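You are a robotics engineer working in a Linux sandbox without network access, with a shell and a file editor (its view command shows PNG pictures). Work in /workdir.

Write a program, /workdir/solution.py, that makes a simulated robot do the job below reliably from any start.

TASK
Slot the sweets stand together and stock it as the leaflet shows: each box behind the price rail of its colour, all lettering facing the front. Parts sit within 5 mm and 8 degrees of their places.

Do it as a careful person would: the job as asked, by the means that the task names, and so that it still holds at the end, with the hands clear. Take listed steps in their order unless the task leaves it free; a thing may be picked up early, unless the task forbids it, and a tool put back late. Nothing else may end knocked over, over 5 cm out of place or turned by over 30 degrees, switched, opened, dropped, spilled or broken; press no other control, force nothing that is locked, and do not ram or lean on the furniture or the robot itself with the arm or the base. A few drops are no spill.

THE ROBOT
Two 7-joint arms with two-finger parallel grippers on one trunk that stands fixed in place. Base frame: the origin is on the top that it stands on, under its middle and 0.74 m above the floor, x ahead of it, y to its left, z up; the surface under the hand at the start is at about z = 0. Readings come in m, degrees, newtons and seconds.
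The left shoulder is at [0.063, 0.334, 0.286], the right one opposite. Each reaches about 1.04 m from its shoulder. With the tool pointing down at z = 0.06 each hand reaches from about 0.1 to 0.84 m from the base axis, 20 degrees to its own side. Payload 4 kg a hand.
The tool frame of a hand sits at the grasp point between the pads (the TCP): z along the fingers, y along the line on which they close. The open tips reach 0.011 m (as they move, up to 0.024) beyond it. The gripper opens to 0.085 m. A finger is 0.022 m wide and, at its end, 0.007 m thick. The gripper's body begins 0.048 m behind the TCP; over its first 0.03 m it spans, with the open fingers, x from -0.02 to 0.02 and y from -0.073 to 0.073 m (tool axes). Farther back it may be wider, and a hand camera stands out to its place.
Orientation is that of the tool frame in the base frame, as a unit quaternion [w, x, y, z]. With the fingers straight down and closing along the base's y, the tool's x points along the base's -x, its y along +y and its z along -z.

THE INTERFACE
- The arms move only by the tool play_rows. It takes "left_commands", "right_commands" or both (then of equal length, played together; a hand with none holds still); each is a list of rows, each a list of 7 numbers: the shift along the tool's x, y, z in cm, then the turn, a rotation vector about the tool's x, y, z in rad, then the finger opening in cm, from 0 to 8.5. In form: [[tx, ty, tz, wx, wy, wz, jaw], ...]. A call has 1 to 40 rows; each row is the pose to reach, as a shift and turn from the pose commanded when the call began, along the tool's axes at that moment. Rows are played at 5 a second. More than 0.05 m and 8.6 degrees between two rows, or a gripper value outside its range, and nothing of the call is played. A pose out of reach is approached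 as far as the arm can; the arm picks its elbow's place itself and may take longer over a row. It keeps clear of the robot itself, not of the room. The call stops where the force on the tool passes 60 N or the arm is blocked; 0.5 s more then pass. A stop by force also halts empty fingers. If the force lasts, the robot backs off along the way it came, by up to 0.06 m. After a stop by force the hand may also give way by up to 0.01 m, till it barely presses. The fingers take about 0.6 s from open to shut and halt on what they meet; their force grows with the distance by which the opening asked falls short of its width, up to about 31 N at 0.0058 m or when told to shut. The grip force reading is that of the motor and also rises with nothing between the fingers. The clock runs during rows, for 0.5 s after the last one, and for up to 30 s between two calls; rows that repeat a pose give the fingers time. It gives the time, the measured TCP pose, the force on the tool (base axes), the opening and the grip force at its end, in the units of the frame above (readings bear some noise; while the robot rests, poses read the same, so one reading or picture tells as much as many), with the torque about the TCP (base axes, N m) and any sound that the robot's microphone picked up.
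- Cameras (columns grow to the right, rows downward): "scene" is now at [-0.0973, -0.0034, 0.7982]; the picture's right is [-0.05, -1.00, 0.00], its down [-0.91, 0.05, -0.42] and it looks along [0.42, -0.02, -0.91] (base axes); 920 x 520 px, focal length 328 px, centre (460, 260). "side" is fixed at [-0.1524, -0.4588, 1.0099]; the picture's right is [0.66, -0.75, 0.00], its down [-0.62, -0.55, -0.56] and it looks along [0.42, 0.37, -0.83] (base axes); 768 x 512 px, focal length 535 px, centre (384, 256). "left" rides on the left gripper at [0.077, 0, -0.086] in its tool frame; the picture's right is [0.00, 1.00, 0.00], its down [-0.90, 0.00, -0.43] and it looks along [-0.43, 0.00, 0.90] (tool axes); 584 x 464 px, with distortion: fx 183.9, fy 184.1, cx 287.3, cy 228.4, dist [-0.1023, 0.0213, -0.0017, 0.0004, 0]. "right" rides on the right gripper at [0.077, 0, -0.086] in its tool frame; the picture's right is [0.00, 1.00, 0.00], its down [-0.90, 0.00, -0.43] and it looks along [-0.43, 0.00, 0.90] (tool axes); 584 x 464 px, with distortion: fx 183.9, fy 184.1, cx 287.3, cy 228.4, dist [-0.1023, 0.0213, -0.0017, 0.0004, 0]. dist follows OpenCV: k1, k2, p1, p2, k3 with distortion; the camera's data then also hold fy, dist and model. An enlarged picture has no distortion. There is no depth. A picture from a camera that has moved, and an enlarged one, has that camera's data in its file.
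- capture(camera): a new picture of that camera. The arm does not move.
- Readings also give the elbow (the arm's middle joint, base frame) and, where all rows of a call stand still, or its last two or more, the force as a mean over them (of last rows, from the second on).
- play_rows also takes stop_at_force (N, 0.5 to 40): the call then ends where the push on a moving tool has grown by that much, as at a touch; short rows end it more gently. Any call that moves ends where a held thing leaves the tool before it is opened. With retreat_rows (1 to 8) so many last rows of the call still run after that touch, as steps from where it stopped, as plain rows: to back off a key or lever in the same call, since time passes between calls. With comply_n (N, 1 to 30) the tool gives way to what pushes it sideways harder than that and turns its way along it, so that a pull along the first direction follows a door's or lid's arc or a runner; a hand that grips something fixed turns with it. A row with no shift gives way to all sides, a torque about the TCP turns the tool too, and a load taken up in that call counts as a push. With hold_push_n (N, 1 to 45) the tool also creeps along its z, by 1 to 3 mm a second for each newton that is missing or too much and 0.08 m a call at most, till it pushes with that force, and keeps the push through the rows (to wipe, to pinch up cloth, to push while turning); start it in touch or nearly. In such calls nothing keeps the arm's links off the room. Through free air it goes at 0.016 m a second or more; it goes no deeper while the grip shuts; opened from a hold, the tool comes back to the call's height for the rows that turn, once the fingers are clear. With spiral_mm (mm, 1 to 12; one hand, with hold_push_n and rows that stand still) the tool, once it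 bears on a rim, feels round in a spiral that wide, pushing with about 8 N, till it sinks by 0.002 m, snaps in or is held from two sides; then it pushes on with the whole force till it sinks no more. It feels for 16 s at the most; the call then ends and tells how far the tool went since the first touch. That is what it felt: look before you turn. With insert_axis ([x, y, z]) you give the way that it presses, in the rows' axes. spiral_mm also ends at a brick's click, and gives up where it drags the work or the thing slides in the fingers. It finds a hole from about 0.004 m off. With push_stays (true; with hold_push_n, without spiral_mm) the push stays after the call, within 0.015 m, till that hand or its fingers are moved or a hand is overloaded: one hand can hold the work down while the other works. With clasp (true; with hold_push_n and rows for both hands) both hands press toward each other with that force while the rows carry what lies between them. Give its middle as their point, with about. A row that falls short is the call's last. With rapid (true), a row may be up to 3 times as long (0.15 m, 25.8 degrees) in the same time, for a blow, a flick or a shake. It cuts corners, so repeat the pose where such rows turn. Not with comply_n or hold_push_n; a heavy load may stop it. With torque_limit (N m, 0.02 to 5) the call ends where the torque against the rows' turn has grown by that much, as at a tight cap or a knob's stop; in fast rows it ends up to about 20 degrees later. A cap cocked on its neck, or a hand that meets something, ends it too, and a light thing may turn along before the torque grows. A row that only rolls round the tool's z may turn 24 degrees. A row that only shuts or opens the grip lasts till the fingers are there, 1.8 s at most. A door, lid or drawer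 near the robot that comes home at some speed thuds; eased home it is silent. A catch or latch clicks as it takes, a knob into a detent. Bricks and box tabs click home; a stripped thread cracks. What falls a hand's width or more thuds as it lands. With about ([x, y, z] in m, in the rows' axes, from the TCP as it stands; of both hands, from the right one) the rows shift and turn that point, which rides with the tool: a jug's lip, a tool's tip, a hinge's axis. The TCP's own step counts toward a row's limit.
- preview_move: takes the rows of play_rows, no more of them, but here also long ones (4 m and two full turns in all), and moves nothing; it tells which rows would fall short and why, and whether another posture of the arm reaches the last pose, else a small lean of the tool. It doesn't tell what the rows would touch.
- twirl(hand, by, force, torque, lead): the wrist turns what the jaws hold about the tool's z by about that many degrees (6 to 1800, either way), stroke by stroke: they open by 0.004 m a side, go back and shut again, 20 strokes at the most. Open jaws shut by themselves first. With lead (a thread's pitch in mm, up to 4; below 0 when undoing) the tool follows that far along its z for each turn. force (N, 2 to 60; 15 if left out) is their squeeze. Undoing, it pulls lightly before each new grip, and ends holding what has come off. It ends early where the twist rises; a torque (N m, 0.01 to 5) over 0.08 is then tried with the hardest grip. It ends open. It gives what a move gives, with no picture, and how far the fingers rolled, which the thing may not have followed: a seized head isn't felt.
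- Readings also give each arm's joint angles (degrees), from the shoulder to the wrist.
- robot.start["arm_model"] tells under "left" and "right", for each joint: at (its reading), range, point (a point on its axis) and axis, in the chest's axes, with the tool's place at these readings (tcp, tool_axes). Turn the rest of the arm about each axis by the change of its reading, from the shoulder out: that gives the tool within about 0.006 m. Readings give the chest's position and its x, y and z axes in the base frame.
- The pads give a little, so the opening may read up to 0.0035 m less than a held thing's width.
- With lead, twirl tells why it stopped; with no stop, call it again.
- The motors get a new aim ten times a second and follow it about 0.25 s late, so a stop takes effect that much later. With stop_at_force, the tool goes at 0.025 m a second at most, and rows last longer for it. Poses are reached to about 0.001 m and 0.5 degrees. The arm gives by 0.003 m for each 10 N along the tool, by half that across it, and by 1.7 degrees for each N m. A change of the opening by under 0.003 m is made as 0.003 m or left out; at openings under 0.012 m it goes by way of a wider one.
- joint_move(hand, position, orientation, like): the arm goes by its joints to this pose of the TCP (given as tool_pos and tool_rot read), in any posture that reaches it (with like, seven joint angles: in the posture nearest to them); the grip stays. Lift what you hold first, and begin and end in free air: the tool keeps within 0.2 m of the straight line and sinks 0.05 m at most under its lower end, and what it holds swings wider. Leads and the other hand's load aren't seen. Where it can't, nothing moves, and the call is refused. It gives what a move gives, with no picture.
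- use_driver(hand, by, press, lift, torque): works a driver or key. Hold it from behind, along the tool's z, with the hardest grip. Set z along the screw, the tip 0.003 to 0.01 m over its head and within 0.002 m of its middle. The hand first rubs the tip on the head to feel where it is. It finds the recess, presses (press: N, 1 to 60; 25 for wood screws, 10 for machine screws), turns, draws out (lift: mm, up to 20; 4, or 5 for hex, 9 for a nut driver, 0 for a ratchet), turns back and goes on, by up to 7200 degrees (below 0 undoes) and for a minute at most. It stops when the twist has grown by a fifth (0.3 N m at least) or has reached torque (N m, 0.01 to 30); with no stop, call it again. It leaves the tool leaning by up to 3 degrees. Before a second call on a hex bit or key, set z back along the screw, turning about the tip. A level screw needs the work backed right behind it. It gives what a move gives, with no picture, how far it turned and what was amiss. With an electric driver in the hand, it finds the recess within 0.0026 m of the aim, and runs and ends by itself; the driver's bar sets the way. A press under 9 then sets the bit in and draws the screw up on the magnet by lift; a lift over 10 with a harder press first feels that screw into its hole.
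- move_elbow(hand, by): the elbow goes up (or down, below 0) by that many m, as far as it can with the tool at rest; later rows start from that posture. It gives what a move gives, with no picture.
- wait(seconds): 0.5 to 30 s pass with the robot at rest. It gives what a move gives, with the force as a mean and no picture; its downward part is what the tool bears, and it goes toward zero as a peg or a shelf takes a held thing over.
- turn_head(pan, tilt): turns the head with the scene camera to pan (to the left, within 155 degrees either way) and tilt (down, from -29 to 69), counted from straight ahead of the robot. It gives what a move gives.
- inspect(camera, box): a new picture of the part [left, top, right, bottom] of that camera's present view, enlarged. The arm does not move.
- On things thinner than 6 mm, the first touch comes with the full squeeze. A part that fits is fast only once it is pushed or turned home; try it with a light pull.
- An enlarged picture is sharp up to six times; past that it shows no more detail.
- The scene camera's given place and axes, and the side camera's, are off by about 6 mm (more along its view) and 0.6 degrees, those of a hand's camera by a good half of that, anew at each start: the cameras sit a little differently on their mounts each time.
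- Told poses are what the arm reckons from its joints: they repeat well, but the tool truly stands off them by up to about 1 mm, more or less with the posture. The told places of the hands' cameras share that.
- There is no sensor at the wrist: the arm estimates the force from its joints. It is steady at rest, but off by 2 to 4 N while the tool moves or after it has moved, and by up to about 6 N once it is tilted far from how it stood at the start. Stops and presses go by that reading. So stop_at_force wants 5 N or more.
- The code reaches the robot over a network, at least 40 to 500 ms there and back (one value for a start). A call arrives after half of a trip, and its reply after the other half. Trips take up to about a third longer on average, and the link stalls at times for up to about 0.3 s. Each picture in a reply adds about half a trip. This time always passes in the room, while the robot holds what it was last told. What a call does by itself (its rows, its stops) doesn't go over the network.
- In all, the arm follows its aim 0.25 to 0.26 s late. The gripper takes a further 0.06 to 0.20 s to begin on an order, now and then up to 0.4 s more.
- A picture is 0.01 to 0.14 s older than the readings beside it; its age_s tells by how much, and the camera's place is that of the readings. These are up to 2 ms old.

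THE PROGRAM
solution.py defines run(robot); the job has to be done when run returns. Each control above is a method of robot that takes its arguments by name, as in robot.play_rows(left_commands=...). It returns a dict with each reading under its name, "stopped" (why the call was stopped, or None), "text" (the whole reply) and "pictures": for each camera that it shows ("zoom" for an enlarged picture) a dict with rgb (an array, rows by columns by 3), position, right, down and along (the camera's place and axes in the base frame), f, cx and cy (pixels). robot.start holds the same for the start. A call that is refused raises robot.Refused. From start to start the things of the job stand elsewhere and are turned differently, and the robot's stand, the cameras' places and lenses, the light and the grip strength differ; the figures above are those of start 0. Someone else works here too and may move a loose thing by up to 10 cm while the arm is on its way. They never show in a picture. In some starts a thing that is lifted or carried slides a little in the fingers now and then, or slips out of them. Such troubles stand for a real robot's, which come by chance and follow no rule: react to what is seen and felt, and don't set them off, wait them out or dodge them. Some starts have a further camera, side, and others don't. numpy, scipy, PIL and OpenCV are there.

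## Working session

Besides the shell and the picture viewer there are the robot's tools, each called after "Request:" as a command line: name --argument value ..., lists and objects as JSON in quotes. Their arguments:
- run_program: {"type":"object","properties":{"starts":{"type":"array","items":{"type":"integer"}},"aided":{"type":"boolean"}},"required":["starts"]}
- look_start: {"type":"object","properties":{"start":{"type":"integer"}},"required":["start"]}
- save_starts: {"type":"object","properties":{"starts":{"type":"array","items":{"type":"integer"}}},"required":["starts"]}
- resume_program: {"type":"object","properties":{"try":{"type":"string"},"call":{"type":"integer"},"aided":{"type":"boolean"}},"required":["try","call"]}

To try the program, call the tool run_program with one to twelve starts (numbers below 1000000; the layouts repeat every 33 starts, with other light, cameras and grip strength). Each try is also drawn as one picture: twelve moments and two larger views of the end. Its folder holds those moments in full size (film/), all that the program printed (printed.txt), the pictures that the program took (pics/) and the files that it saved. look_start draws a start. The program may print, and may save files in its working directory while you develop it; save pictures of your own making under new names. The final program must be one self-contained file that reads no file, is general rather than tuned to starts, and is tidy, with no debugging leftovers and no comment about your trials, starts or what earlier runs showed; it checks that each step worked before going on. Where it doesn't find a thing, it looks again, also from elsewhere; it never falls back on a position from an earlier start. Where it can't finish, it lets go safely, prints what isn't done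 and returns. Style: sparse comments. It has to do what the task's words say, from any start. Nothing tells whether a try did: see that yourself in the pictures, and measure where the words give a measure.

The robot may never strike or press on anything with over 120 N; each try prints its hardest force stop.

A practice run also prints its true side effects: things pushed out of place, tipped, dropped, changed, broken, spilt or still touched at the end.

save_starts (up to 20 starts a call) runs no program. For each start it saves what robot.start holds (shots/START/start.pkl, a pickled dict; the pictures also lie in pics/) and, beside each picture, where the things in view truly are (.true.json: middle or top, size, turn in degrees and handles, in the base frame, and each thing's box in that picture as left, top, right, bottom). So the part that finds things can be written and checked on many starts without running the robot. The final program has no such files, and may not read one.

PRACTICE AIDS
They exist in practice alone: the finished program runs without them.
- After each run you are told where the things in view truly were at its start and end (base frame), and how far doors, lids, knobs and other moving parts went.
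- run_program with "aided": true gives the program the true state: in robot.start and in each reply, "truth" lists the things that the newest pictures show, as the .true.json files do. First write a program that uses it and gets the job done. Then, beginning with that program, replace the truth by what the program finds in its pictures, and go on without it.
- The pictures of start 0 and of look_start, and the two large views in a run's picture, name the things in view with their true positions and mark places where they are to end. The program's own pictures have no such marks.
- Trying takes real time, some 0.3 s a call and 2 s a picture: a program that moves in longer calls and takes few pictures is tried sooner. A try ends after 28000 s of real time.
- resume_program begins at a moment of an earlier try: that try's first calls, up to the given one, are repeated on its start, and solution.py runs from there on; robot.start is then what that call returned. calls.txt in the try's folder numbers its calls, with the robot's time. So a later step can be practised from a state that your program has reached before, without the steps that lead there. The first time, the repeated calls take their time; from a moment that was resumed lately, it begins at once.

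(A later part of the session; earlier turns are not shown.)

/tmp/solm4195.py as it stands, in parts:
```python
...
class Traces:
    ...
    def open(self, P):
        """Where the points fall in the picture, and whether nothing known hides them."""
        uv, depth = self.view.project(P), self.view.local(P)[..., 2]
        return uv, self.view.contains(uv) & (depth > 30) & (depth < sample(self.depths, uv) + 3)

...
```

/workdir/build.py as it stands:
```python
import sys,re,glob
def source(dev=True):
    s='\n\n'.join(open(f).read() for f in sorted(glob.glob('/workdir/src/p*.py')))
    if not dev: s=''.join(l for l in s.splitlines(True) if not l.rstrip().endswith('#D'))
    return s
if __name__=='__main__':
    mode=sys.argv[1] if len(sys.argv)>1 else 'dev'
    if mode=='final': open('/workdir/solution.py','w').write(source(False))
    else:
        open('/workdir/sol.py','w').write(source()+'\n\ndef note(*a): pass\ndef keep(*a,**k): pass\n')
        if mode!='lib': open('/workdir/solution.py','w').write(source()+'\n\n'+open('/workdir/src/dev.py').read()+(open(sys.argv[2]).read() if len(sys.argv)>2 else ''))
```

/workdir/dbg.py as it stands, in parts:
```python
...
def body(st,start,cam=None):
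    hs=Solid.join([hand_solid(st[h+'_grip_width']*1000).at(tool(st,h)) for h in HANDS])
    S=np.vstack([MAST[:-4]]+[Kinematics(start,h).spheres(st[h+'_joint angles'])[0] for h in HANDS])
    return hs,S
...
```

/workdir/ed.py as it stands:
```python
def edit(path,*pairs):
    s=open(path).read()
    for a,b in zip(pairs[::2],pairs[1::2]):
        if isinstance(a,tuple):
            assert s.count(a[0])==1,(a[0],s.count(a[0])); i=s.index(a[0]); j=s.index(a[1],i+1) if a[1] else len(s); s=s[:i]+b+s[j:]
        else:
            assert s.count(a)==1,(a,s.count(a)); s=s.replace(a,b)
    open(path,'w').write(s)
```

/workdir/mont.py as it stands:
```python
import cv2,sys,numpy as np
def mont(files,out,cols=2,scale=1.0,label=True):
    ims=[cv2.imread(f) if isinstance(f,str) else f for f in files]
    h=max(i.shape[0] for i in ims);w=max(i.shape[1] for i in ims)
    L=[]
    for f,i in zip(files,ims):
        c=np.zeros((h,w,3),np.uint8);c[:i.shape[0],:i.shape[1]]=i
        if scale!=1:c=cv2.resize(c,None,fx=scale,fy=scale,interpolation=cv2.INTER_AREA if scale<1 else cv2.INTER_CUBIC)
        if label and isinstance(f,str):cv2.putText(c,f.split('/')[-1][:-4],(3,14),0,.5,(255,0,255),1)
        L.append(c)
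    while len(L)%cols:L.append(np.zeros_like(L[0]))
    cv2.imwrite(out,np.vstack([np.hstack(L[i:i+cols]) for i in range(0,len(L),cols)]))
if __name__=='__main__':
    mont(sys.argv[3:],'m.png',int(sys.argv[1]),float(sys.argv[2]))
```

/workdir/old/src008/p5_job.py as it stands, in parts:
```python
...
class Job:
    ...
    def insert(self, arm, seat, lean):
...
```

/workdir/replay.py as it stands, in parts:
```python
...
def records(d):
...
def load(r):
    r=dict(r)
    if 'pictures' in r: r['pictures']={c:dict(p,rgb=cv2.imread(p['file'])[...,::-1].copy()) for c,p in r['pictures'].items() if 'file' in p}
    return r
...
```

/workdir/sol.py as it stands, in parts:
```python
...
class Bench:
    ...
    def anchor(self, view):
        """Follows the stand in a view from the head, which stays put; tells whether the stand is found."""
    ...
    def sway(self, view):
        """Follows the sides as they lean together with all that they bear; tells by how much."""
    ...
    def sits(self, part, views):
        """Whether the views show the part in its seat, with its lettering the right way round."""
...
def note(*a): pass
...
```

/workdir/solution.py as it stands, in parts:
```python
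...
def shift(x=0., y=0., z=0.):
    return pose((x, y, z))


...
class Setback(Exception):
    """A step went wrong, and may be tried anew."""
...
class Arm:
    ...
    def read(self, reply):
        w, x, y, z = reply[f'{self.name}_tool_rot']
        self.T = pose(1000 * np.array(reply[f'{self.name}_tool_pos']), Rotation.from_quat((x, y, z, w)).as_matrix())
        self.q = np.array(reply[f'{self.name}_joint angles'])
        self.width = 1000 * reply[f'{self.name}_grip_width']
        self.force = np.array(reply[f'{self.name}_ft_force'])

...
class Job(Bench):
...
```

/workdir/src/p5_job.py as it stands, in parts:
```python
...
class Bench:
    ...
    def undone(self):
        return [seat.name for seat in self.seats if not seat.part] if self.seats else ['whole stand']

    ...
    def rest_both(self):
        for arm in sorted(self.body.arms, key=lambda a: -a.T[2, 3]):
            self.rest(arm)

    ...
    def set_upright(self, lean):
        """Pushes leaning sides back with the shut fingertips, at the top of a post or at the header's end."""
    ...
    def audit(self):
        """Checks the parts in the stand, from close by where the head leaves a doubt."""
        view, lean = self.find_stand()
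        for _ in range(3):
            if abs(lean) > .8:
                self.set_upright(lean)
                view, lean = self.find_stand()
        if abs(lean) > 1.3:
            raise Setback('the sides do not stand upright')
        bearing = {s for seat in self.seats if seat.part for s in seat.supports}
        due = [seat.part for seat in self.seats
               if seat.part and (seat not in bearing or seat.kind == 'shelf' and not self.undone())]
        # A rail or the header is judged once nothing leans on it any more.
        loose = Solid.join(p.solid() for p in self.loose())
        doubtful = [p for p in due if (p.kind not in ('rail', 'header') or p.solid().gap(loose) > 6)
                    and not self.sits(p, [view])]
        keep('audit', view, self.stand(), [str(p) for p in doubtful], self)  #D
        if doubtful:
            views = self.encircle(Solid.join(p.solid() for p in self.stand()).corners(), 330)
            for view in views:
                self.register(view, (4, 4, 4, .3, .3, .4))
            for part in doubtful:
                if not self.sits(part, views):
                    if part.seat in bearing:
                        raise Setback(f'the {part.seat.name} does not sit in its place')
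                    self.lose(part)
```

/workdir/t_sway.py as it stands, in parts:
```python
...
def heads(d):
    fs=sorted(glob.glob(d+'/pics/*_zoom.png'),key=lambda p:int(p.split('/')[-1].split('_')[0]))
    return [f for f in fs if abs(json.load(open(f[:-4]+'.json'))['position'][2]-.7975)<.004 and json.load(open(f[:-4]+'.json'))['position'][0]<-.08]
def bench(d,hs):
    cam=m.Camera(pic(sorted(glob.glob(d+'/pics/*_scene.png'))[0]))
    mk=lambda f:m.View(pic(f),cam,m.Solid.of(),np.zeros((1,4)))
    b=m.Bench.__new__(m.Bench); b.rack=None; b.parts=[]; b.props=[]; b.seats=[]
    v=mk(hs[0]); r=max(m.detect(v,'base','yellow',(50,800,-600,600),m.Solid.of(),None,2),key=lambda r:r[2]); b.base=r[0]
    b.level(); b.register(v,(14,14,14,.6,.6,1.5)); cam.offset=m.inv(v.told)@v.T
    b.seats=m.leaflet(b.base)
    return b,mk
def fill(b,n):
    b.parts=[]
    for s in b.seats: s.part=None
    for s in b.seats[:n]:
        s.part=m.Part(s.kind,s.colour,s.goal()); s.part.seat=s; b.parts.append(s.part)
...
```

```bash
cd /workdir && cat > /tmp/ts.py <<'E'
import sys; sys.path.insert(0,'/workdir')
from t_sway import *
log=[]
m.note=lambda *a: log.append(a) if a[0]=='  sits' else None
for d in sys.argv[1:]:
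    hs=heads(d); b,mk=bench(d,hs)
    for f in ([d+'/pics/%d_zoom.png'%n for n in (674,762)] if d.endswith('18_start21') else [])+hs[-1:]:
        fill(b,18); v=mk(f); b.sway(v); ok=b.anchor(v); b.sway(v); log.clear()
        r=[b.sits(s.part,[v]) for s in b.seats[:5]]
        print(d[5:],ok,[int(x) for x in r],[float(l[2]) for l in log],[round(float(abs(l[4][:3]).max()),1) for l in log])
E
python3 /tmp/ts.py runs/018_* runs/016_* runs/017_*
```

```text
018_start20 True [1, 1, 1, 1, 1] [0.8, 0.8, 0.92, 0.96, 0.91] [0.1, 0.7, 0.4, 0.6, 0.2]
018_start21 True [1, 1, 1, 1, 1] [0.87, 0.92, 0.98, 0.93, 0.96] [1.8, 0.6, 0.4, 0.8, 0.4]
018_start21 True [1, 0, 0, 1, 1] [0.82, 0.8, 0.97, 0.97, 0.85] [0.7, 3.7, 3.9, 1.2, 0.1]
018_start21 False [1, 1, 0, 1, 1] [0.82, 0.75, 0.86, 0.9, 0.91] [0.5, 2.6, 4.2, 2.3, 2.7]
018_start22 True [1, 1, 1, 1, 1] [0.82, 0.85, 0.97, 0.98, 0.88] [0.3, 0.3, 0.2, 0.4, 0.4]
018_start23 True [1, 1, 1, 1, 1] [0.82, 0.76, 0.87, 0.88, 0.83] [0.5, 0.5, 0.6, 0.8, 0.5]
018_start24 True [1, 1, 1, 1, 1] [0.85, 0.82, 0.9, 0.88, 0.92] [0.5, 0.1, 0.2, 0.2, 0.4]
018_start25 True [1, 1, 1, 1, 1] [0.81, 0.89, 0.97, 0.96, 0.99] [0.2, 0.4, 0.2, 0.2, 0.2]
018_start26 True [1, 1, 1, 1, 1] [0.84, 0.76, 0.88, 0.88, 0.87] [0.6, 0.1, 0.1, 0.3, 0.2]
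018_start27 True [1, 1, 1, 1, 1] [0.84, 0.88, 0.97, 0.96, 0.95] [0.4, 0.1, 0.4, 0.3, 0.3]
018_start28 True [1, 1, 1, 1, 1] [0.75, 0.77, 0.94, 0.89, 0.88] [0.3, 1.1, 0.4, 0.2, 0.4]
018_start29 True [1, 1, 1, 1, 1] [0.87, 0.9, 0.98, 0.97, 0.97] [0.6, 0.4, 0.4, 0.4, 0.6]
018_start30 True [1, 1, 1, 1, 1] [0.77, 0.79, 0.93, 0.97, 0.91] [0.8, 0.6, 0.2, 0.5, 0.3]
018_start31 True [1, 1, 1, 1, 1] [0.77, 0.82, 0.93, 0.9, 0.92] [0.9, 0.6, 0.2, 0.1, 0.2]
016_start100 True [1, 1, 1, 1, 1] [0.89, 0.86, 0.99, 0.99, 0.99] [0.3, 0.3, 0.1, 0.4, 0.2]
016_start101 True [1, 1, 1, 1, 1] [0.87, 0.86, 0.94, 0.96, 0.98] [0.6, 0.5, 0.5, 0.2, 0.6]
016_start102 True [1, 1, 1, 1, 1] [0.82, 0.86, 0.97, 0.97, 0.98] [0.2, 0.3, 0.2, 0.3, 0.3]
016_start103 True [1, 1, 1, 1, 1] [0.84, 0.79, 0.97, 0.87, 0.9] [0.1, 0.4, 0.7, 0.5, 0.6]
016_start104 True [1, 1, 1, 1, 1] [0.82, 0.9, 0.97, 0.94, 0.97] [0.6, 0.4, 0.2, 0.3, 0.3]
016_start105 True [1, 1, 1, 1, 1] [0.84, 0.87, 0.98, 0.99, 0.98] [0.4, 0.4, 0.6, 0.4, 0.3]
016_start106 True [1, 1, 1, 1, 1] [0.8, 0.69, 0.83, 0.91, 0.87] [0.7, 0.3, 0.3, 0.4, 0.1]
016_start107 True [1, 1, 1, 1, 1] [0.93, 0.85, 0.93, 0.97, 0.97] [1.0, 0.2, 0.4, 0.5, 0.0]
016_start108 True [1, 1, 1, 1, 1] [0.85, 0.8, 0.88, 0.88, 0.87] [0.2, 0.5, 0.2, 0.5, 0.1]
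016_start109 True [1, 1, 1, 1, 1] [0.78, 0.78, 0.98, 0.96, 0.95] [0.6, 0.6, 0.1, 0.6, 0.2]
016_start110 True [1, 1, 1, 1, 1] [0.78, 0.74, 0.98, 0.88, 0.85] [0.5, 0.4, 0.3, 0.2, 0.2]
016_start99 True [1, 1, 1, 1, 1] [0.74, 0.76, 0.88, 0.92, 0.88] [1.1, 0.4, 0.4, 0.3, 0.5]
017_start111 True [1, 1, 1, 1, 1] [0.75, 0.87, 0.95, 0.94, 0.93] [0.1, 0.5, 0.4, 0.3, 0.2]
017_start112 True [1, 1, 1, 1, 1] [0.89, 0.86, 0.97, 0.93, 0.94] [0.7, 0.4, 0.6, 0.6, 0.2]
017_start113 True [1, 1, 1, 1, 1] [0.86, 0.88, 1.0, 0.97, 0.99] [1.0, 0.7, 0.6, 0.3, 0.3]
017_start114 True [1, 1, 1, 1, 1] [0.78, 0.76, 0.96, 0.86, 0.92] [0.3, 0.4, 0.1, 0.5, 0.2]
017_start115 True [1, 1, 1, 1, 1] [0.88, 0.85, 0.81, 0.88, 0.81] [0.8, 0.4, 0.5, 0.5, 0.2]
017_start116 True [1, 1, 1, 1, 1] [0.89, 0.83, 0.95, 0.93, 0.94] [0.4, 0.4, 0.6, 0.5, 0.3]
017_start117 True [1, 1, 1, 1, 1] [0.88, 0.83, 0.93, 0.99, 0.93] [0.2, 0.2, 0.1, 0.3, 0.2]
017_start118 True [1, 1, 1, 1, 1] [0.84, 0.83, 0.97, 0.97, 0.95] [0.7, 0.3, 0.3, 0.4, 0.3]
017_start132 True [1, 1, 1, 1, 1] [0.72, 0.77, 0.92, 0.88, 0.92] [1.2, 0.7, 0.3, 0.1, 0.2]
017_start133 True [1, 1, 1, 1, 1] [0.87, 0.84, 1.0, 0.99, 0.99] [0.4, 0.4, 0.4, 0.5, 0.5]
017_start134 True [1, 1, 1, 1, 1] [0.88, 0.89, 0.96, 0.94, 0.93] [0.6, 0.4, 0.5, 0.5, 0.4]
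017_start135 True [1, 1, 1, 1, 1] [0.81, 0.88, 0.98, 0.95, 0.98] [0.6, 0.3, 0.1, 0.3, 0.2]
```

```bash
cd /workdir && cat > /tmp/e3.py <<'E'
from ed import edit
edit('src/p5_job.py',
"""        due = [seat.part for seat in self.seats
               if seat.part and (seat not in bearing or seat.kind == 'shelf' and not self.undone())]
""","""        due = [seat.part for seat in self.seats if seat.part and not (seat in bearing and self.undone())]
""")
E
PYTHONPATH=/workdir python3 /tmp/e3.py; cat > leantest.py <<'E'


_advance, _lrng, _leant = Job.advance, [], set()
def _adv(self):
    _advance(self)
    if not _lrng:
        r = np.random.default_rng(int(abs(self.body.robot.start['right_tool_pos'][0]) * 1e4) + 5)
        _lrng.extend([r, [int(r.choice(c)) for c in ((3, 4, 5), (6, 7, 8), (10, 13, 16), (18,))]])
    r, n = _lrng[0], 18 - len(self.undone())
    if n in _lrng[1] and n not in _leant:
        _leant.add(n)
        sign, T = r.choice((-1, 1)), self.base.T
        self.rest_both()
        self.base.T = T @ shift(y=sign * r.uniform(13, 17))
        note('TEST lean', n, sign)
        try: self.set_upright(sign)
        finally: self.base.T = T
        if n == 18: self.audit()
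        elif r.uniform() < .5: raise Setback('test')
Job.advance = _adv
_recover = Job.recover
def _capped(self):
    if _N[2] > 2300 or time.process_time() > 1100: raise RuntimeError('cap')
    return _recover(self)
Job.recover = _capped
E
python3 build.py dev leantest.py && cp solution.py old/sol019.py && rm -rf old/src019 && cp -r src old/src019 && python3 -c "import ast;ast.parse(open('solution.py').read())"
```

```text
(no output)
```

Request:
run_program --starts '[136,137,138,139]' --aided true

```text
start 136: the program ran to its end; ended at 1410 s after 635 calls; force stops 0; side effects: none; picture: runs/019_start136/film.png
truly, at the start (base frame, m): stepped side middle [0.422, -0.174, 0.106], turned -79.0 degrees; stepped side middle [0.465, -0.166, 0.106], turned -79.0 degrees; white shelf middle [0.149, 0.502, 0.009], turned -177.0 degrees; red price rail middle [0.292, -0.198, 0.023], turned -79.0 degrees; toffee box middle [0.267, 0.188, 0.028], turned -98.0 degrees; toffee box middle [0.16, 0.005, 0.028], turned -81.0 degrees; toffee box middle [0.234, 0.333, 0.028], turned 82.0 degrees; white shelf middle [0.334, 0.495, 0.018], turned -91.0 degrees; green price rail middle [0.335, -0.19, 0.023], turned -79.0 degrees; mint box middle [0.266, 0.039, 0.028], turned -98.0 degrees; mint box middle [0.179, 0.242, 0.028], turned -79.0 degrees; mint box middle [0.186, 0.091, 0.028], turned -52.0 degrees; white shelf middle [0.445, 0.458, 0.018], turned -110.0 degrees; blue price rail middle [0.249, -0.206, 0.023], turned -79.0 degrees; gum box middle [0.284, 0.336, 0.028], turned -96.0 degrees; gum box middle [0.161, 0.168, 0.028], turned -89.0 degrees
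truly, at the end (base frame, m): stepped side middle [0.417, 0.062, 0.11], turned 0.0 degrees; stepped side middle [0.418, 0.258, 0.11], turned 0.0 degrees; white shelf middle [0.466, 0.159, 0.118], turned -90.0 degrees; red price rail middle [0.324, 0.159, 0.057], turned -90.0 degrees; toffee box middle [0.267, 0.188, 0.028], turned -98.0 degrees; toffee box middle [0.16, 0.005, 0.028], turned -81.0 degrees; toffee box middle [0.234, 0.333, 0.028], turned 82.0 degrees; white shelf middle [0.406, 0.159, 0.082], turned -90.0 degrees; green price rail middle [0.384, 0.159, 0.093], turned -90.0 degrees; mint box middle [0.411, 0.159, 0.11], turned -90.0 degrees; mint box middle [0.41, 0.098, 0.11], turned 90.0 degrees; mint box middle [0.41, 0.222, 0.11], turned -90.0 degrees; white shelf middle [0.346, 0.16, 0.046], turned -90.0 degrees; blue price rail middle [0.444, 0.159, 0.129], turned -90.0 degrees; gum box middle [0.47, 0.096, 0.146], turned -90.0 degrees; gum box middle [0.471, 0.221, 0.146], turned -91.0 degrees
Not done: right green box, left red box, middle red box, right red box. Last trouble: the sides do not stand upright.
sim 1409 s, real 4310 s, cpu 138

start 137: the program ran to its end; ended at 859 s after 481 calls; force stops 0; side effects: none; picture: runs/019_start137/film.png
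truly, at the start (base frame, m): stepped side middle [0.319, -0.581, 0.106], turned -99.0 degrees; stepped side middle [0.362, -0.588, 0.106], turned -99.0 degrees; white shelf middle [0.131, 0.144, 0.016], turned 77.0 degrees; red price rail middle [0.189, -0.561, 0.023], turned -99.0 degrees; toffee box middle [0.247, -0.199, 0.028], turned -96.0 degrees; toffee box middle [0.196, -0.389, 0.028], turned -98.0 degrees; toffee box middle [0.113, -0.181, 0.028], turned -61.0 degrees; white shelf middle [0.231, 0.053, 0.018], turned -89.0 degrees; green price rail middle [0.232, -0.568, 0.023], turned -99.0 degrees; mint box middle [0.257, -0.383, 0.028], turned -96.0 degrees; mint box middle [0.311, -0.062, 0.028], turned -104.0 degrees; mint box middle [0.2, -0.305, 0.028], turned -73.0 degrees; white shelf middle [0.442, 0.048, 0.006], turned 87.0 degrees; blue price rail middle [0.145, -0.554, 0.023], turned -99.0 degrees; gum box middle [0.207, -0.127, 0.028], turned -88.0 degrees; gum box middle [0.17, -0.213, 0.028], turned -93.0 degrees
truly, at the end (base frame, m): stepped side middle [0.417, -0.339, 0.11], turned 0.0 degrees; stepped side middle [0.419, -0.143, 0.11], turned 0.0 degrees; white shelf middle [0.406, -0.24, 0.082], turned -90.0 degrees; red price rail middle [0.324, -0.239, 0.057], turned -90.0 degrees; toffee box middle [0.351, -0.178, 0.074], turned -90.0 degrees; toffee box middle [0.35, -0.302, 0.074], turned -90.0 degrees; toffee box middle [0.351, -0.24, 0.074], turned -90.0 degrees; white shelf middle [0.346, -0.24, 0.046], turned -90.0 degrees; green price rail middle [0.385, -0.24, 0.093], turned -90.0 degrees; mint box middle [0.411, -0.303, 0.11], turned 89.0 degrees; mint box middle [0.411, -0.178, 0.11], turned -91.0 degrees; mint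 box middle [0.41, -0.24, 0.11], turned 90.0 degrees; white shelf middle [0.466, -0.241, 0.118], turned -90.0 degrees; blue price rail middle [0.445, -0.24, 0.129], turned -90.0 degrees; gum box middle [0.471, -0.241, 0.146], turned -90.0 degrees; gum box middle [0.471, -0.179, 0.146], turned -90.0 degrees
The stand is assembled and stocked.
sim 859 s, real 2870 s, cpu 65

start 138: the program ran to its end; ended at 752 s after 450 calls; force stops 0; side effects: none; picture: runs/019_start138/film.png
truly, at the start (base frame, m): stepped side middle [0.349, -0.577, 0.106], turned -108.0 degrees; stepped side middle [0.39, -0.59, 0.106], turned -108.0 degrees; white shelf middle [0.119, 0.141, 0.009], turned -177.0 degrees; red price rail middle [0.223, -0.537, 0.023], turned -108.0 degrees; toffee box middle [0.198, -0.154, 0.028], turned -114.0 degrees; toffee box middle [0.153, -0.323, 0.028], turned -70.0 degrees; toffee box middle [0.128, 0.006, 0.028], turned -80.0 degrees; white shelf middle [0.306, 0.148, 0.018], turned -77.0 degrees; green price rail middle [0.265, -0.55, 0.023], turned -108.0 degrees; mint box middle [0.243, -0.359, 0.028], turned -75.0 degrees; mint box middle [0.105, -0.1, 0.028], turned -99.0 degrees; mint box middle [0.094, -0.181, 0.028], turned -91.0 degrees; white shelf middle [0.412, 0.155, 0.018], turned -89.0 degrees; blue price rail middle [0.181, -0.523, 0.023], turned -108.0 degrees; gum box middle [0.169, -0.079, 0.028], turned -85.0 degrees; gum box middle [0.16, -0.231, 0.028], turned -101.0 degrees
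truly, at the end (base frame, m): stepped side middle [0.367, -0.289, 0.11], turned 0.0 degrees; stepped side middle [0.368, -0.093, 0.11], turned 0.0 degrees; white shelf middle [0.415, -0.19, 0.118], turned -90.0 degrees; red price rail middle [0.274, -0.189, 0.057], turned -90.0 degrees; toffee box middle [0.301, -0.128, 0.074], turned -90.0 degrees; toffee box middle [0.301, -0.252, 0.074], turned 90.0 degrees; toffee box middle [0.301, -0.19, 0.074], turned -90.0 degrees; white shelf middle [0.355, -0.19, 0.082], turned -90.0 degrees; green price rail middle [0.334, -0.189, 0.093], turned -91.0 degrees; mint box middle [0.36, -0.253, 0.11], turned -91.0 degrees; mint box middle [0.361, -0.19, 0.11], turned -91.0 degrees; mint box middle [0.361, -0.128, 0.11], turned -90.0 degrees; white shelf middle [0.296, -0.19, 0.046], turned -90.0 degrees; blue price rail middle [0.393, -0.19, 0.129], turned -90.0 degrees; gum box middle [0.421, -0.129, 0.146], turned -90.0 degrees; gum box middle [0.42, -0.252, 0.146], turned 90.0 degrees
The stand is assembled and stocked.
sim 752 s, real 2580 s, cpu 53

start 139: the program ran to its end; ended at 718 s after 432 calls; force stops 0; side effects: none; picture: runs/019_start139/film.png
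truly, at the start (base frame, m): stepped side middle [0.456, -0.251, 0.106], turned -94.0 degrees; stepped side middle [0.5, -0.253, 0.106], turned -94.0 degrees; white shelf middle [0.218, 0.369, 0.018], turned -70.0 degrees; red price rail middle [0.324, -0.243, 0.023], turned -94.0 degrees; toffee box middle [0.251, 0.08, 0.028], turned -4.0 degrees; toffee box middle [0.178, -0.157, 0.028], turned -46.0 degrees; toffee box middle [0.167, 0.21, 0.028], turned -68.0 degrees; white shelf middle [0.336, 0.445, 0.017], turned 93.0 degrees; green price rail middle [0.368, -0.245, 0.023], turned -94.0 degrees; mint box middle [0.242, -0.067, 0.028], turned -1.0 degrees; mint box middle [0.197, 0.125, 0.028], turned -101.0 degrees; mint box middle [0.192, -0.009, 0.028], turned -78.0 degrees; white shelf middle [0.441, 0.335, 0.018], turned -76.0 degrees; blue price rail middle [0.28, -0.24, 0.023], turned -94.0 degrees; gum box middle [0.264, 0.187, 0.028], turned -71.0 degrees; gum box middle [0.142, 0.08, 0.028], turned -81.0 degrees
truly, at the end (base frame, m): stepped side middle [0.418, 0.158, 0.11], turned 0.0 degrees; stepped side middle [0.417, -0.038, 0.11], turned 0.0 degrees; white shelf middle [0.345, 0.06, 0.046], turned -90.0 degrees; red price rail middle [0.324, 0.059, 0.057], turned -90.0 degrees; toffee box middle [0.35, 0.061, 0.074], turned 90.0 degrees; toffee box middle [0.349, -0.002, 0.074], turned -90.0 degrees; toffee box middle [0.35, 0.122, 0.074], turned -90.0 degrees; white shelf middle [0.465, 0.06, 0.118], turned -90.0 degrees; green price rail middle [0.384, 0.06, 0.093], turned -90.0 degrees; mint box middle [0.41, -0.002, 0.11], turned 90.0 degrees; mint box middle [0.41, 0.122, 0.11], turned -91.0 degrees; mint box middle [0.41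, 0.06, 0.11], turned -91.0 degrees; white shelf middle [0.405, 0.06, 0.082], turned -90.0 degrees; blue price rail middle [0.445, 0.06, 0.129], turned -90.0 degrees; gum box middle [0.47, 0.06, 0.146], turned -90.0 degrees; gum box middle [0.471, -0.002, 0.146], turned -90.0 degrees
The stand is assembled and stocked.
sim 718 s, real 2538 s, cpu 51
```

```bash
cd /workdir; for s in 136 137 138 139; do echo == $s; grep -E "TEST|UPRIGHT|shoved|SETBACK|sway|lost|stop" runs/019_start$s/log.txt | cut -c1-150 | awk 'NR<=46'; done
```

```text
== 136
[109 248s 918s] TEST lean 3 -1
[109 248s 918s] UPRIGHT -1 left 70 [ 510.  284.  220.  127. -127.    0.]
[113 260s 959s]   stop: play_rows stopped in row 15 (left hand): the force on the tool changed by as much as was asked; the commanded pose now lies on
[113 260s 959s]   shoved [25.34 -0.27 -0.53  0.23 -0.12  0.14] [ 0.   3.3 -1.4]
[114 262s 966s] SETBACK test
[118 269s 988s]   sway -0.25 [ 1.51 -2.17  0.93 -0.02 -0.04 -0.18]
[118 269s 988s]   sway -0.25 [-0.64 -1.54 -0.61 -0.09  0.04 -0.01]
[119 269s 991s]   sway -0.25 [ 3.03 -2.46  0.49 -0.03 -0.13 -0.2 ]
[119 269s 991s]   sway -0.25 [ 0.48 -1.26 -0.22 -0.07 -0.03 -0.03]
[149 321s 1187s] SETBACK the fingers did not get hold of the white shelf
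[149 321s 1187s]   lost white shelf [150. 502.   9.]
[152 327s 1209s]   sway -0.25 [ 0.14 -2.19  0.72 -0.03  0.03 -0.02]
[152 327s 1209s]   sway -0.25 [-0.25 -1.23 -0.82 -0.08  0.04  0.03]
[165 361s 1322s]   sway -0.25 [ 0.19 -1.81  0.68 -0.    0.03 -0.02]
[165 361s 1322s]   sway -0.25 [-0.25 -1.18 -0.72 -0.08  0.04  0.03]
[191 409s 1496s]   sway 0.0 [-0.74 -0.83  0.9  -0.01  0.06  0.07]
[191 409s 1496s]   sway 0.0 [ 0.08 -0.83 -0.33 -0.05 -0.01  0.  ]
[253 518s 1847s] TEST lean 8 -1
[253 518s 1847s] UPRIGHT -1 left 56 [ 510.  299.  252. -127.  128.   -0.]
[257 530s 1877s]   shoved [28.5  -0.24 -0.12  0.11 -0.19 -0.12] [ 0.   5.1 -1.7]
[354 694s 2347s] TEST lean 13 -1
[354 694s 2347s] UPRIGHT -1 left 56 [ 508.  294.  252.  127. -128.    0.]
[358 706s 2377s]   shoved [24.83 -0.19 -0.34 -0.07 -0.4  -0.31] [-1.4  9.3  0.3]
[398 788s 2593s] SETBACK the right green box does not sit in its place
[398 788s 2593s]   lost green box [410.  94. 111.]
[400 792s 2605s]   sway 5.25 [-0.29 -0.64 -0.25 -0.04  0.02  0.03]
[400 792s 2605s]   sway 5.25 [ 1.65 -0.19 -1.33 -0.04 -0.05  0.05]
[413 865s 2806s]   sway 5.25 [-0.07 -0.46 -0.36 -0.04  0.01  0.05]
[413 865s 2806s]   sway 5.25 [-1.15 -0.32 -1.63 -0.04 -0.04  0.02]
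[413 865s 2806s] UPRIGHT 5.25 left 94 [507.   5. 252. 128. 127.   0.]
[417 879s 2852s]   shoved [28.86 -0.27  0.1  -0.   -0.16 -0.28] [-0.3 -0.4 -1.5]
[420 884s 2878s]   sway 2.25 [-0.34 -0.38 -0.3  -0.04  0.03  0.06]
[420 884s 2879s]   sway 2.75 [-3.11 -0.77 -5.   -0.14  0.18  0.27]
[420 884s 2879s] UPRIGHT 2.75 left 94 [507.   5. 252. 128. 127.   0.]
[424 898s 2922s]   shoved [28.56  0.03  0.   -0.   -0.16  0.05] [ 0.   1.2 -0.9]
[427 903s 2941s]   sway 2.25 [-0.09 -0.72 -0.48 -0.06  0.01  0.06]
[427 903s 2941s]   sway 2.75 [-2.1  -0.61 -5.46 -0.12  0.13  0.2 ]
[427 903s 2941s] UPRIGHT 2.75 left 94 [507.   5. 252. 128. 127.   0.]
[431 916s 2974s]   shoved [29.16 -0.17  0.4   0.    0.   -0.11] [-2.1  2.   0.9]
[434 921s 2991s]   sway 2.5 [-0.01 -0.51 -0.17 -0.04  0.01  0.06]
[434 921s 2992s]   sway 2.5 [-3.69 -1.24 -2.31 -0.15  0.13  0.18]
[434 921s 2992s] SETBACK the sides do not stand upright
[437 925s 3001s]   sway 2.25 [ 0.03 -0.87 -0.44 -0.07  0.    0.04]
[437 925s 3001s]   sway 2.75 [-3.59 -2.17 -6.13 -0.22  0.23  0.23]
[438 925s 3005s]   sway 2.25 [-0.06 -0.71 -0.42 -0.06  0.01  0.06]
[438 925s 3005s]   sway 3.0 [-1.84 -1.15 -5.28 -0.16  0.11  0.23]
== 137
[92 194s 713s] TEST lean 3 -1
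[92 194s 713s] UPRIGHT -1 right 93 [ 507. -117.  220. -127. -127.   -0.]
[96 205s 757s]   shoved [-25.82  -0.01  -0.66   0.04   0.39  -0.32] [1.5 3.9 0. ]
[114 235s 885s]   stop: play_rows stopped in row 13 (right hand): the force on the tool changed by as much as was asked; the commanded pose now lies o
[115 237s 894s]   stop: play_rows stopped in row 5 (right hand): the force on the tool changed by as much as was asked; the commanded pose now lies on
[170 326s 1242s] TEST lean 6 1
[170 326s 1242s] UPRIGHT 1 right 56 [ 507. -379.  252.  127. -128.   -0.]
[174 336s 1282s]   shoved [-27.61   0.4   -0.13   0.03   0.23   0.19] [ 1.9 -2.5 -0.8]
[175 337s 1288s] SETBACK test
[179 344s 1307s]   sway -4.0 [-0.29 -1.92 -0.3  -0.14  0.   -0.03]
[179 344s 1308s]   sway -4.0 [ 1.38 -1.47 -1.98 -0.11 -0.06 -0.06]
[180 344s 1310s]   sway -4.0 [-0.38 -0.95 -0.36 -0.07  0.01 -0.02]
[180 344s 1310s]   sway -4.0 [ 1.1  -1.49 -1.87 -0.11 -0.04 -0.06]
[180 344s 1310s] UPRIGHT -4.0 right 93 [ 509.  -87.  252. -127.  128.   -0.]
[184 356s 1345s]   shoved [29.22 -0.29  0.1   0.24  0.08  0.27] [0.5 0.9 0. ]
[187 360s 1360s]   sway 0.0 [-0.36 -1.14 -0.52 -0.07  0.   -0.  ]
[187 360s 1360s]   sway 0.0 [-0.86 -0.39 -0.45 -0.    0.04  0.07]
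[324 571s 2053s] TEST lean 13 -1
[324 571s 2053s] UPRIGHT -1 right 93 [ 509. -104.  252.  128.  127.   -0.]
[328 582s 2088s]   shoved [-28.06  -0.11  -0.53   0.01   0.2    0.02] [-0.2  3.   0. ]
[329 583s 2094s] SETBACK test
[333 589s 2108s]   sway 3.5 [-1.06 -0.8  -0.18 -0.07  0.1  -0.06]
[333 589s 2108s]   sway 3.75 [-3.   -0.84 -0.35 -0.04  0.16  0.05]
[334 589s 2110s]   sway 3.5 [-0.76 -1.22 -0.53 -0.09  0.07 -0.04]
[334 589s 2111s]   sway 3.75 [-2.93 -0.82 -0.68 -0.04  0.15  0.05]
[334 589s 2111s] UPRIGHT 3.75 right 56 [ 507. -396.  252.  128.  127.    0.]
[338 601s 2139s]   shoved [28.62 -0.12  0.3  -0.08 -0.08  0.18] [ 0.3 -0.9  0.5]
[341 605s 2151s]   sway -0.5 [-0.24 -1.44 -0.32 -0.1   0.04 -0.05]
[341 605s 2151s]   sway -0.5 [-0.35 -0.52 -0.55 -0.06  0.03 -0.04]
[344 613s 2172s]   lost green box [ 199. -306.   28.]
[344 613s 2172s] SETBACK a part is not where it was
[349 621s 2191s]   sway -0.5 [ 0.13 -1.31 -0.29 -0.09  0.02 -0.06]
[349 621s 2191s]   sway -0.5 [-0.22 -0.57 -0.61 -0.06  0.02 -0.05]
[362 657s 2281s]   sway -0.5 [-0.   -1.29 -0.33 -0.1   0.03 -0.06]
[362 657s 2281s]   sway -0.5 [-0.37 -0.55 -0.44 -0.06  0.04 -0.04]
[383 698s 2396s]   sway -0.5 [ 1.37 -0.28 -1.4  -0.06 -0.2  -0.4 ]
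[383 698s 2396s]   sway -0.5 [-1.93 -0.48 -0.19 -0.05  0.12 -0.02]
[474 843s 2807s]   sway -0.25 [ 1.23 -0.22 -1.87 -0.06 -0.21 -0.43]
[474 843s 2808s]   sway -0.25 [-2.64 -1.16  0.57 -0.08  0.16 -0.01]
[474 843s 2808s] TEST lean 18 1
[474 843s 2808s] UPRIGHT 1 right 56 [ 507. -380.  252.  128.  127.    0.]
[478 855s 2849s]   shoved [28.57  0.09  0.2  -0.16 -0.32 -0.12] [ 0.9 -1.6 -0.7]
[481 859s 2869s]   sway -0.25 [-1.1  -1.84  0.02 -0.08  0.06  0.09]
[481 859s 2870s]   sway 0.0 [-0.9  -1.41  0.08 -0.12  0.07 -0.1 ]
== 138
[106 206s 780s] TEST lean 3 -1
[106 206s 781s] UPRIGHT -1 right 108 [458. -65. 219. 127. 127.  -0.]
[110 217s 822s]   shoved [-25.88   0.07   0.45  -0.16   0.49   0.15] [2.4 5.7 0.6]
[216 369s 1439s] TEST lean 8 1
[216 369s 1439s] UPRIGHT 1 right 58 [ 456. -329.  252.  128.  127.   -0.]
[220 379s 1477s]   shoved [28.25 -0.17  0.23 -0.07  0.01  0.01] [-0.1 -0.8  0.8]
[221 380s 1483s] SETBACK test
[225 385s 1499s]   sway -4.25 [ 0.1  -0.62  0.22 -0.07  0.02  0.01]
[225 385s 1500s]   sway -4.25 [ 1.87 -0.51 -1.19 -0.05 -0.09 -0.08]
[226 385s 1502s]   sway -4.0 [ 0.37 -0.29 -0.15 -0.04  0.    0.04]
[226 385s 1502s]   sway -4.0 [ 1.37 -0.46 -0.87 -0.05 -0.06 -0.1 ]
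[226 385s 1502s] UPRIGHT -4.0 right 103 [460. -37. 252. 128. 127.   0.]
[230 397s 1541s]   shoved [-28.99  -0.01   0.2   -0.24   0.08   0.01] [0.7 0.5 0.8]
[233 401s 1557s]   sway 0.0 [ 0.52 -0.32  0.04 -0.04 -0.    0.03]
[233 401s 1557s]   sway 0.0 [-1.82 -0.24  0.42 -0.01  0.1   0.02]
[275 467s 1771s] TEST lean 10 -1
[275 467s 1771s] UPRIGHT -1 right 104 [459. -54. 251. 128. 127.  -0.]
[279 478s 1798s]   shoved [-27.37  -0.27  -0.74  -0.24   0.1   -0.08] [1.  2.8 1.1]
[435 721s 2497s]   sway -0.75 [ 4.99  1.12 -0.72 -0.05 -0.17 -0.4 ]
[435 721s 2497s]   sway -0.75 [ 0.26 -0.83 -0.11 -0.05 -0.01  0.03]
[435 721s 2497s] TEST lean 18 1
[435 721s 2497s] UPRIGHT 1 right 58 [ 458. -331.  252.  127.  127.    0.]
[439 733s 2528s]   shoved [28.69 -0.31  0.2   0.08  0.24 -0.05] [ 0.1 -0.3 -0.1]
[442 736s 2539s]   sway -4.5 [ 5.13  0.3  -1.39 -0.08 -0.17 -0.42]
[442 736s 2540s]   sway -4.75 [ 1.36 -0.9  -1.11 -0.07 -0.07 -0.05]
[442 736s 2540s] UPRIGHT -4.75 right 103 [459. -38. 252. 127. 127.   0.]
[446 748s 2567s]   shoved [-29.14   0.05   0.3    0.08   0.08  -0.13] [ 0.9  1.  -0.8]
[449 752s 2579s]   sway -0.5 [ 5.18  0.44 -1.44 -0.07 -0.18 -0.41]
[449 752s 2579s]   sway -0.25 [-1.97 -0.32  0.61 -0.01  0.11  0.08]
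== 139
[97 195s 735s] TEST lean 3 1
[97 195s 735s] UPRIGHT 1 right 93 [ 506.  -67.  219. -128. -127.   -0.]
[101 206s 783s]   shoved [28.14 -0.07  0.35  0.05 -0.17  0.05] [-0.5 -2.  -0.5]
[212 371s 1514s] TEST lean 8 1
[212 371s 1514s] UPRIGHT 1 right 93 [ 508.  -78.  252. -127. -127.    0.]
[216 382s 1559s]   shoved [27.53  0.3  -0.26  0.12  0.03 -0.03] [-1.3 -3.8  0.3]
[217 383s 1567s] SETBACK test
[221 390s 1587s]   sway -4.0 [ 2.06 -1.37  0.03 -0.05 -0.17 -0.3 ]
[221 390s 1587s]   sway -4.25 [ 4.18 -1.16 -0.61 -0.05 -0.2  -0.17]
[222 390s 1590s]   sway -4.0 [ 1.8  -1.36 -0.11 -0.05 -0.15 -0.27]
[222 390s 1590s]   sway -4.25 [ 4.13 -1.1  -0.58 -0.05 -0.2  -0.17]
[222 390s 1590s] UPRIGHT -4.25 left 68 [ 508.  215.  252. -127.  127.   -0.]
[226 402s 1625s]   shoved [29.19 -0.18 -0.2  -0.   -0.   -0.03] [-0.4 -0.6  0.5]
[229 407s 1640s]   sway 0.0 [ 1.24 -1.63  0.11 -0.06 -0.12 -0.26]
[229 407s 1641s]   sway 0.0 [ 1.01 -0.98  0.17 -0.06 -0.06 -0.08]
[379 624s 2266s] TEST lean 16 1
[379 624s 2266s] UPRIGHT 1 right 93 [507. -81. 252. 128. 127.   0.]
[383 635s 2298s]   shoved [28.95 -0.17  0.09 -0.3  -0.    0.21] [-1.7 -0.4  1.2]
[424 700s 2483s]   sway 0.25 [ 2.25 -2.03  0.31 -0.07 -0.2  -0.23]
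[424 700s 2484s]   sway 0.25 [ 0.57 -0.77  0.45 -0.06 -0.04  0.02]
[424 700s 2484s] TEST lean 18 -1
[424 700s 2484s] UPRIGHT -1 left 82 [ 509.  199.  252. -127.  127.   -0.]
[428 713s 2520s]   shoved [28.12 -0.11 -0.2  -0.   -0.16 -0.19] [ 0.5 -0.1  1.9]
[431 718s 2537s]   sway 0.0 [ 2.07 -2.14  0.38 -0.07 -0.19 -0.26]
[431 718s 2538s]   sway -0.25 [ 3.82 -1.    0.43 -0.07 -0.21 -0.04]
```

```bash
cd /workdir && cat t_hist.py; python3 t_hist.py runs/019_start136 "stepped side" 340 470 | cut -c1-170 | awk 'NR%2==1' | head -50; ls runs/019_start136/k*audit* runs/019_start136/k*_39[0-9]_* | tail; ls runs/019_start136/pics | grep png | sed -n '150,185p' | tr '\n' ' '
```

```text
import pickle,sys,numpy as np
d,name_=sys.argv[1:3]; lo,hi=(int(a) for a in (sys.argv[3:5] or (0,9999)))
f=open(d+'/replies.pkl','rb'); n=-1; last=None
while True:
    try: name,k,r=pickle.load(f)
    except EOFError: break
    if 'refused' in r: continue
    n+=1
    t=r.get('truth')
    if t:
        things=t['things'] if isinstance(t,dict) else t
        e=[(x['tilt'],x['yaw'],[round(v*1000) for v in x['centre']]) for x in things if name_ in x['name']]
        if e!=last and lo<=n<=hi: print(n,name,e,[ (np.round(np.array(r[h+'_tool_pos'])*1000).astype(int).tolist(),round(r[h+'_grip_width']*1000,1)) for h in ('left','right') if h+'_tool_pos' in r])
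        last=e
358 play_rows [(5, 0.0, [417, 53, 110]), (5, 0.0, [418, 249, 110])] [([508, 269, 252], 0.0), ([259, -329, 622], 47.5)]
396 play_rows [(4, 0.0, [417, 55, 110]), (4, 0.0, [418, 251, 110])] [([259, 329, 621], 48.4), ([410, 93, 135], 48.8)]
runs/019_start136/k033_119_audit.jpg
runs/019_start136/k046_165_audit.jpg
runs/019_start136/k052_191_audit.jpg
runs/019_start136/k089_392_sight.jpg
runs/019_start136/k090_398_sight.jpg
693_zoom.png 
```

```bash
cd /workdir && python3 - <<'E'
import pickle,numpy as np
f=open('runs/019_start136/replies.pkl','rb'); n=-1; last=None
while True:
    try: name,k,r=pickle.load(f)
    except EOFError: break
    if 'refused' in r: continue
    n+=1
    t=r.get('truth')
    if t and (n in(252,258,353,359,398,400,412,417,418,420,427,434) or n>630):
        things=t['things'] if isinstance(t,dict) else t
        print(n,name,[(x['name'][:5],x['tilt'],[round(v*1000,1) for v in x['centre']][1:]) for x in things if 'side' in x['name'] or 'shelf' in x['name']])
import replay,cv2
from mont import mont
R=replay.records('runs/019_start136'); n=-1; fs=[]
for name,k,r in R:
    if 'refused' in r: continue
    n+=1
    if n in(400,420,): fs.append(r['pictures']['zoom']['file'])
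print(fs); mont(fs,'m.png',2,1)
E
```

```text
252 inspect [('stepp', 0, [62.0, 110.0]), ('stepp', 0, [258.0, 110.0]), ('white', 0, [160.0, 118.0]), ('white', 0, [160.0, 82.0]), ('white', 0, [160.0, 46.0])]
258 play_rows [('stepp', 4, [54.0, 110.0]), ('stepp', 4, [250.0, 110.0]), ('white', 0, [151.0, 118.0]), ('white', 0, [155.0, 82.0]), ('white', 0, [158.0, 46.0])]
353 joint_move [('stepp', 4, [55.0, 110.0]), ('stepp', 4, [251.0, 110.0]), ('white', 0, [152.0, 118.0]), ('white', 0, [155.0, 82.0]), ('white', 0, [158.0, 46.0])]
359 play_rows [('stepp', 4, [54.0, 110.0]), ('stepp', 4, [250.0, 110.0]), ('white', 0, [151.0, 118.0]), ('white', 0, [154.0, 82.0]), ('white', 0, [158.0, 46.0])]
398 inspect [('stepp', 4, [55.0, 110.0]), ('stepp', 4, [251.0, 110.0]), ('white', 0, [152.0, 118.0]), ('white', 0, [155.0, 82.0]), ('white', 0, [158.0, 46.0])]
400 inspect [('stepp', 4, [55.0, 110.0]), ('stepp', 4, [251.0, 110.0]), ('white', 0, [152.0, 118.0]), ('white', 0, [155.0, 82.0]), ('white', 0, [158.0, 46.0])]
412 joint_move [('stepp', 4, [55.0, 110.0]), ('stepp', 4, [251.0, 110.0]), ('white', 0, [152.0, 118.0]), ('white', 0, [155.0, 82.0]), ('white', 0, [158.0, 46.0])]
417 play_rows [('stepp', 0, [62.0, 110.0]), ('stepp', 0, [258.0, 110.0]), ('white', 0, [159.0, 118.0]), ('white', 0, [159.0, 82.0]), ('white', 0, [160.0, 46.0])]
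418 play_rows [('stepp', 0, [62.0, 110.0]), ('stepp', 0, [258.0, 110.0]), ('white', 0, [159.0, 118.0]), ('white', 0, [159.0, 82.0]), ('white', 0, [160.0, 46.0])]
420 inspect [('stepp', 0, [62.0, 110.0]), ('stepp', 0, [258.0, 110.0]), ('white', 0, [159.0, 118.0]), ('white', 0, [159.0, 82.0]), ('white', 0, [160.0, 46.0])]
427 inspect [('stepp', 0, [62.0, 110.0]), ('stepp', 0, [258.0, 110.0]), ('white', 0, [159.0, 118.0]), ('white', 0, [159.0, 82.0]), ('white', 0, [160.0, 46.0])]
434 inspect [('stepp', 0, [62.0, 110.0]), ('stepp', 0, [258.0, 110.0]), ('white', 0, [159.0, 118.0]), ('white', 0, [159.0, 82.0]), ('white', 0, [160.0, 46.0])]
631 play_rows [('stepp', 0, [62.0, 110.0]), ('stepp', 0, [258.0, 110.0]), ('white', 0, [159.0, 118.0]), ('white', 0, [159.0, 82.0]), ('white', 0, [160.0, 46.0])]
632 play_rows [('stepp', 0, [62.0, 110.0]), ('stepp', 0, [258.0, 110.0]), ('white', 0, [159.0, 118.0]), ('white', 0, [159.0, 82.0]), ('white', 0, [160.0, 46.0])]
633 joint_move [('stepp', 0, [62.0, 110.0]), ('stepp', 0, [258.0, 110.0]), ('white', 0, [159.0, 118.0]), ('white', 0, [159.0, 82.0]), ('white', 0, [160.0, 46.0])]
634 inspect [('stepp', 0, [62.0, 110.0]), ('stepp', 0, [258.0, 110.0]), ('white', 0, [159.0, 118.0]), ('white', 0, [159.0, 82.0]), ('white', 0, [160.0, 46.0])]
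['runs/019_start136/pics/448_zoom.png', 'runs/019_start136/pics/470_zoom.png']
```

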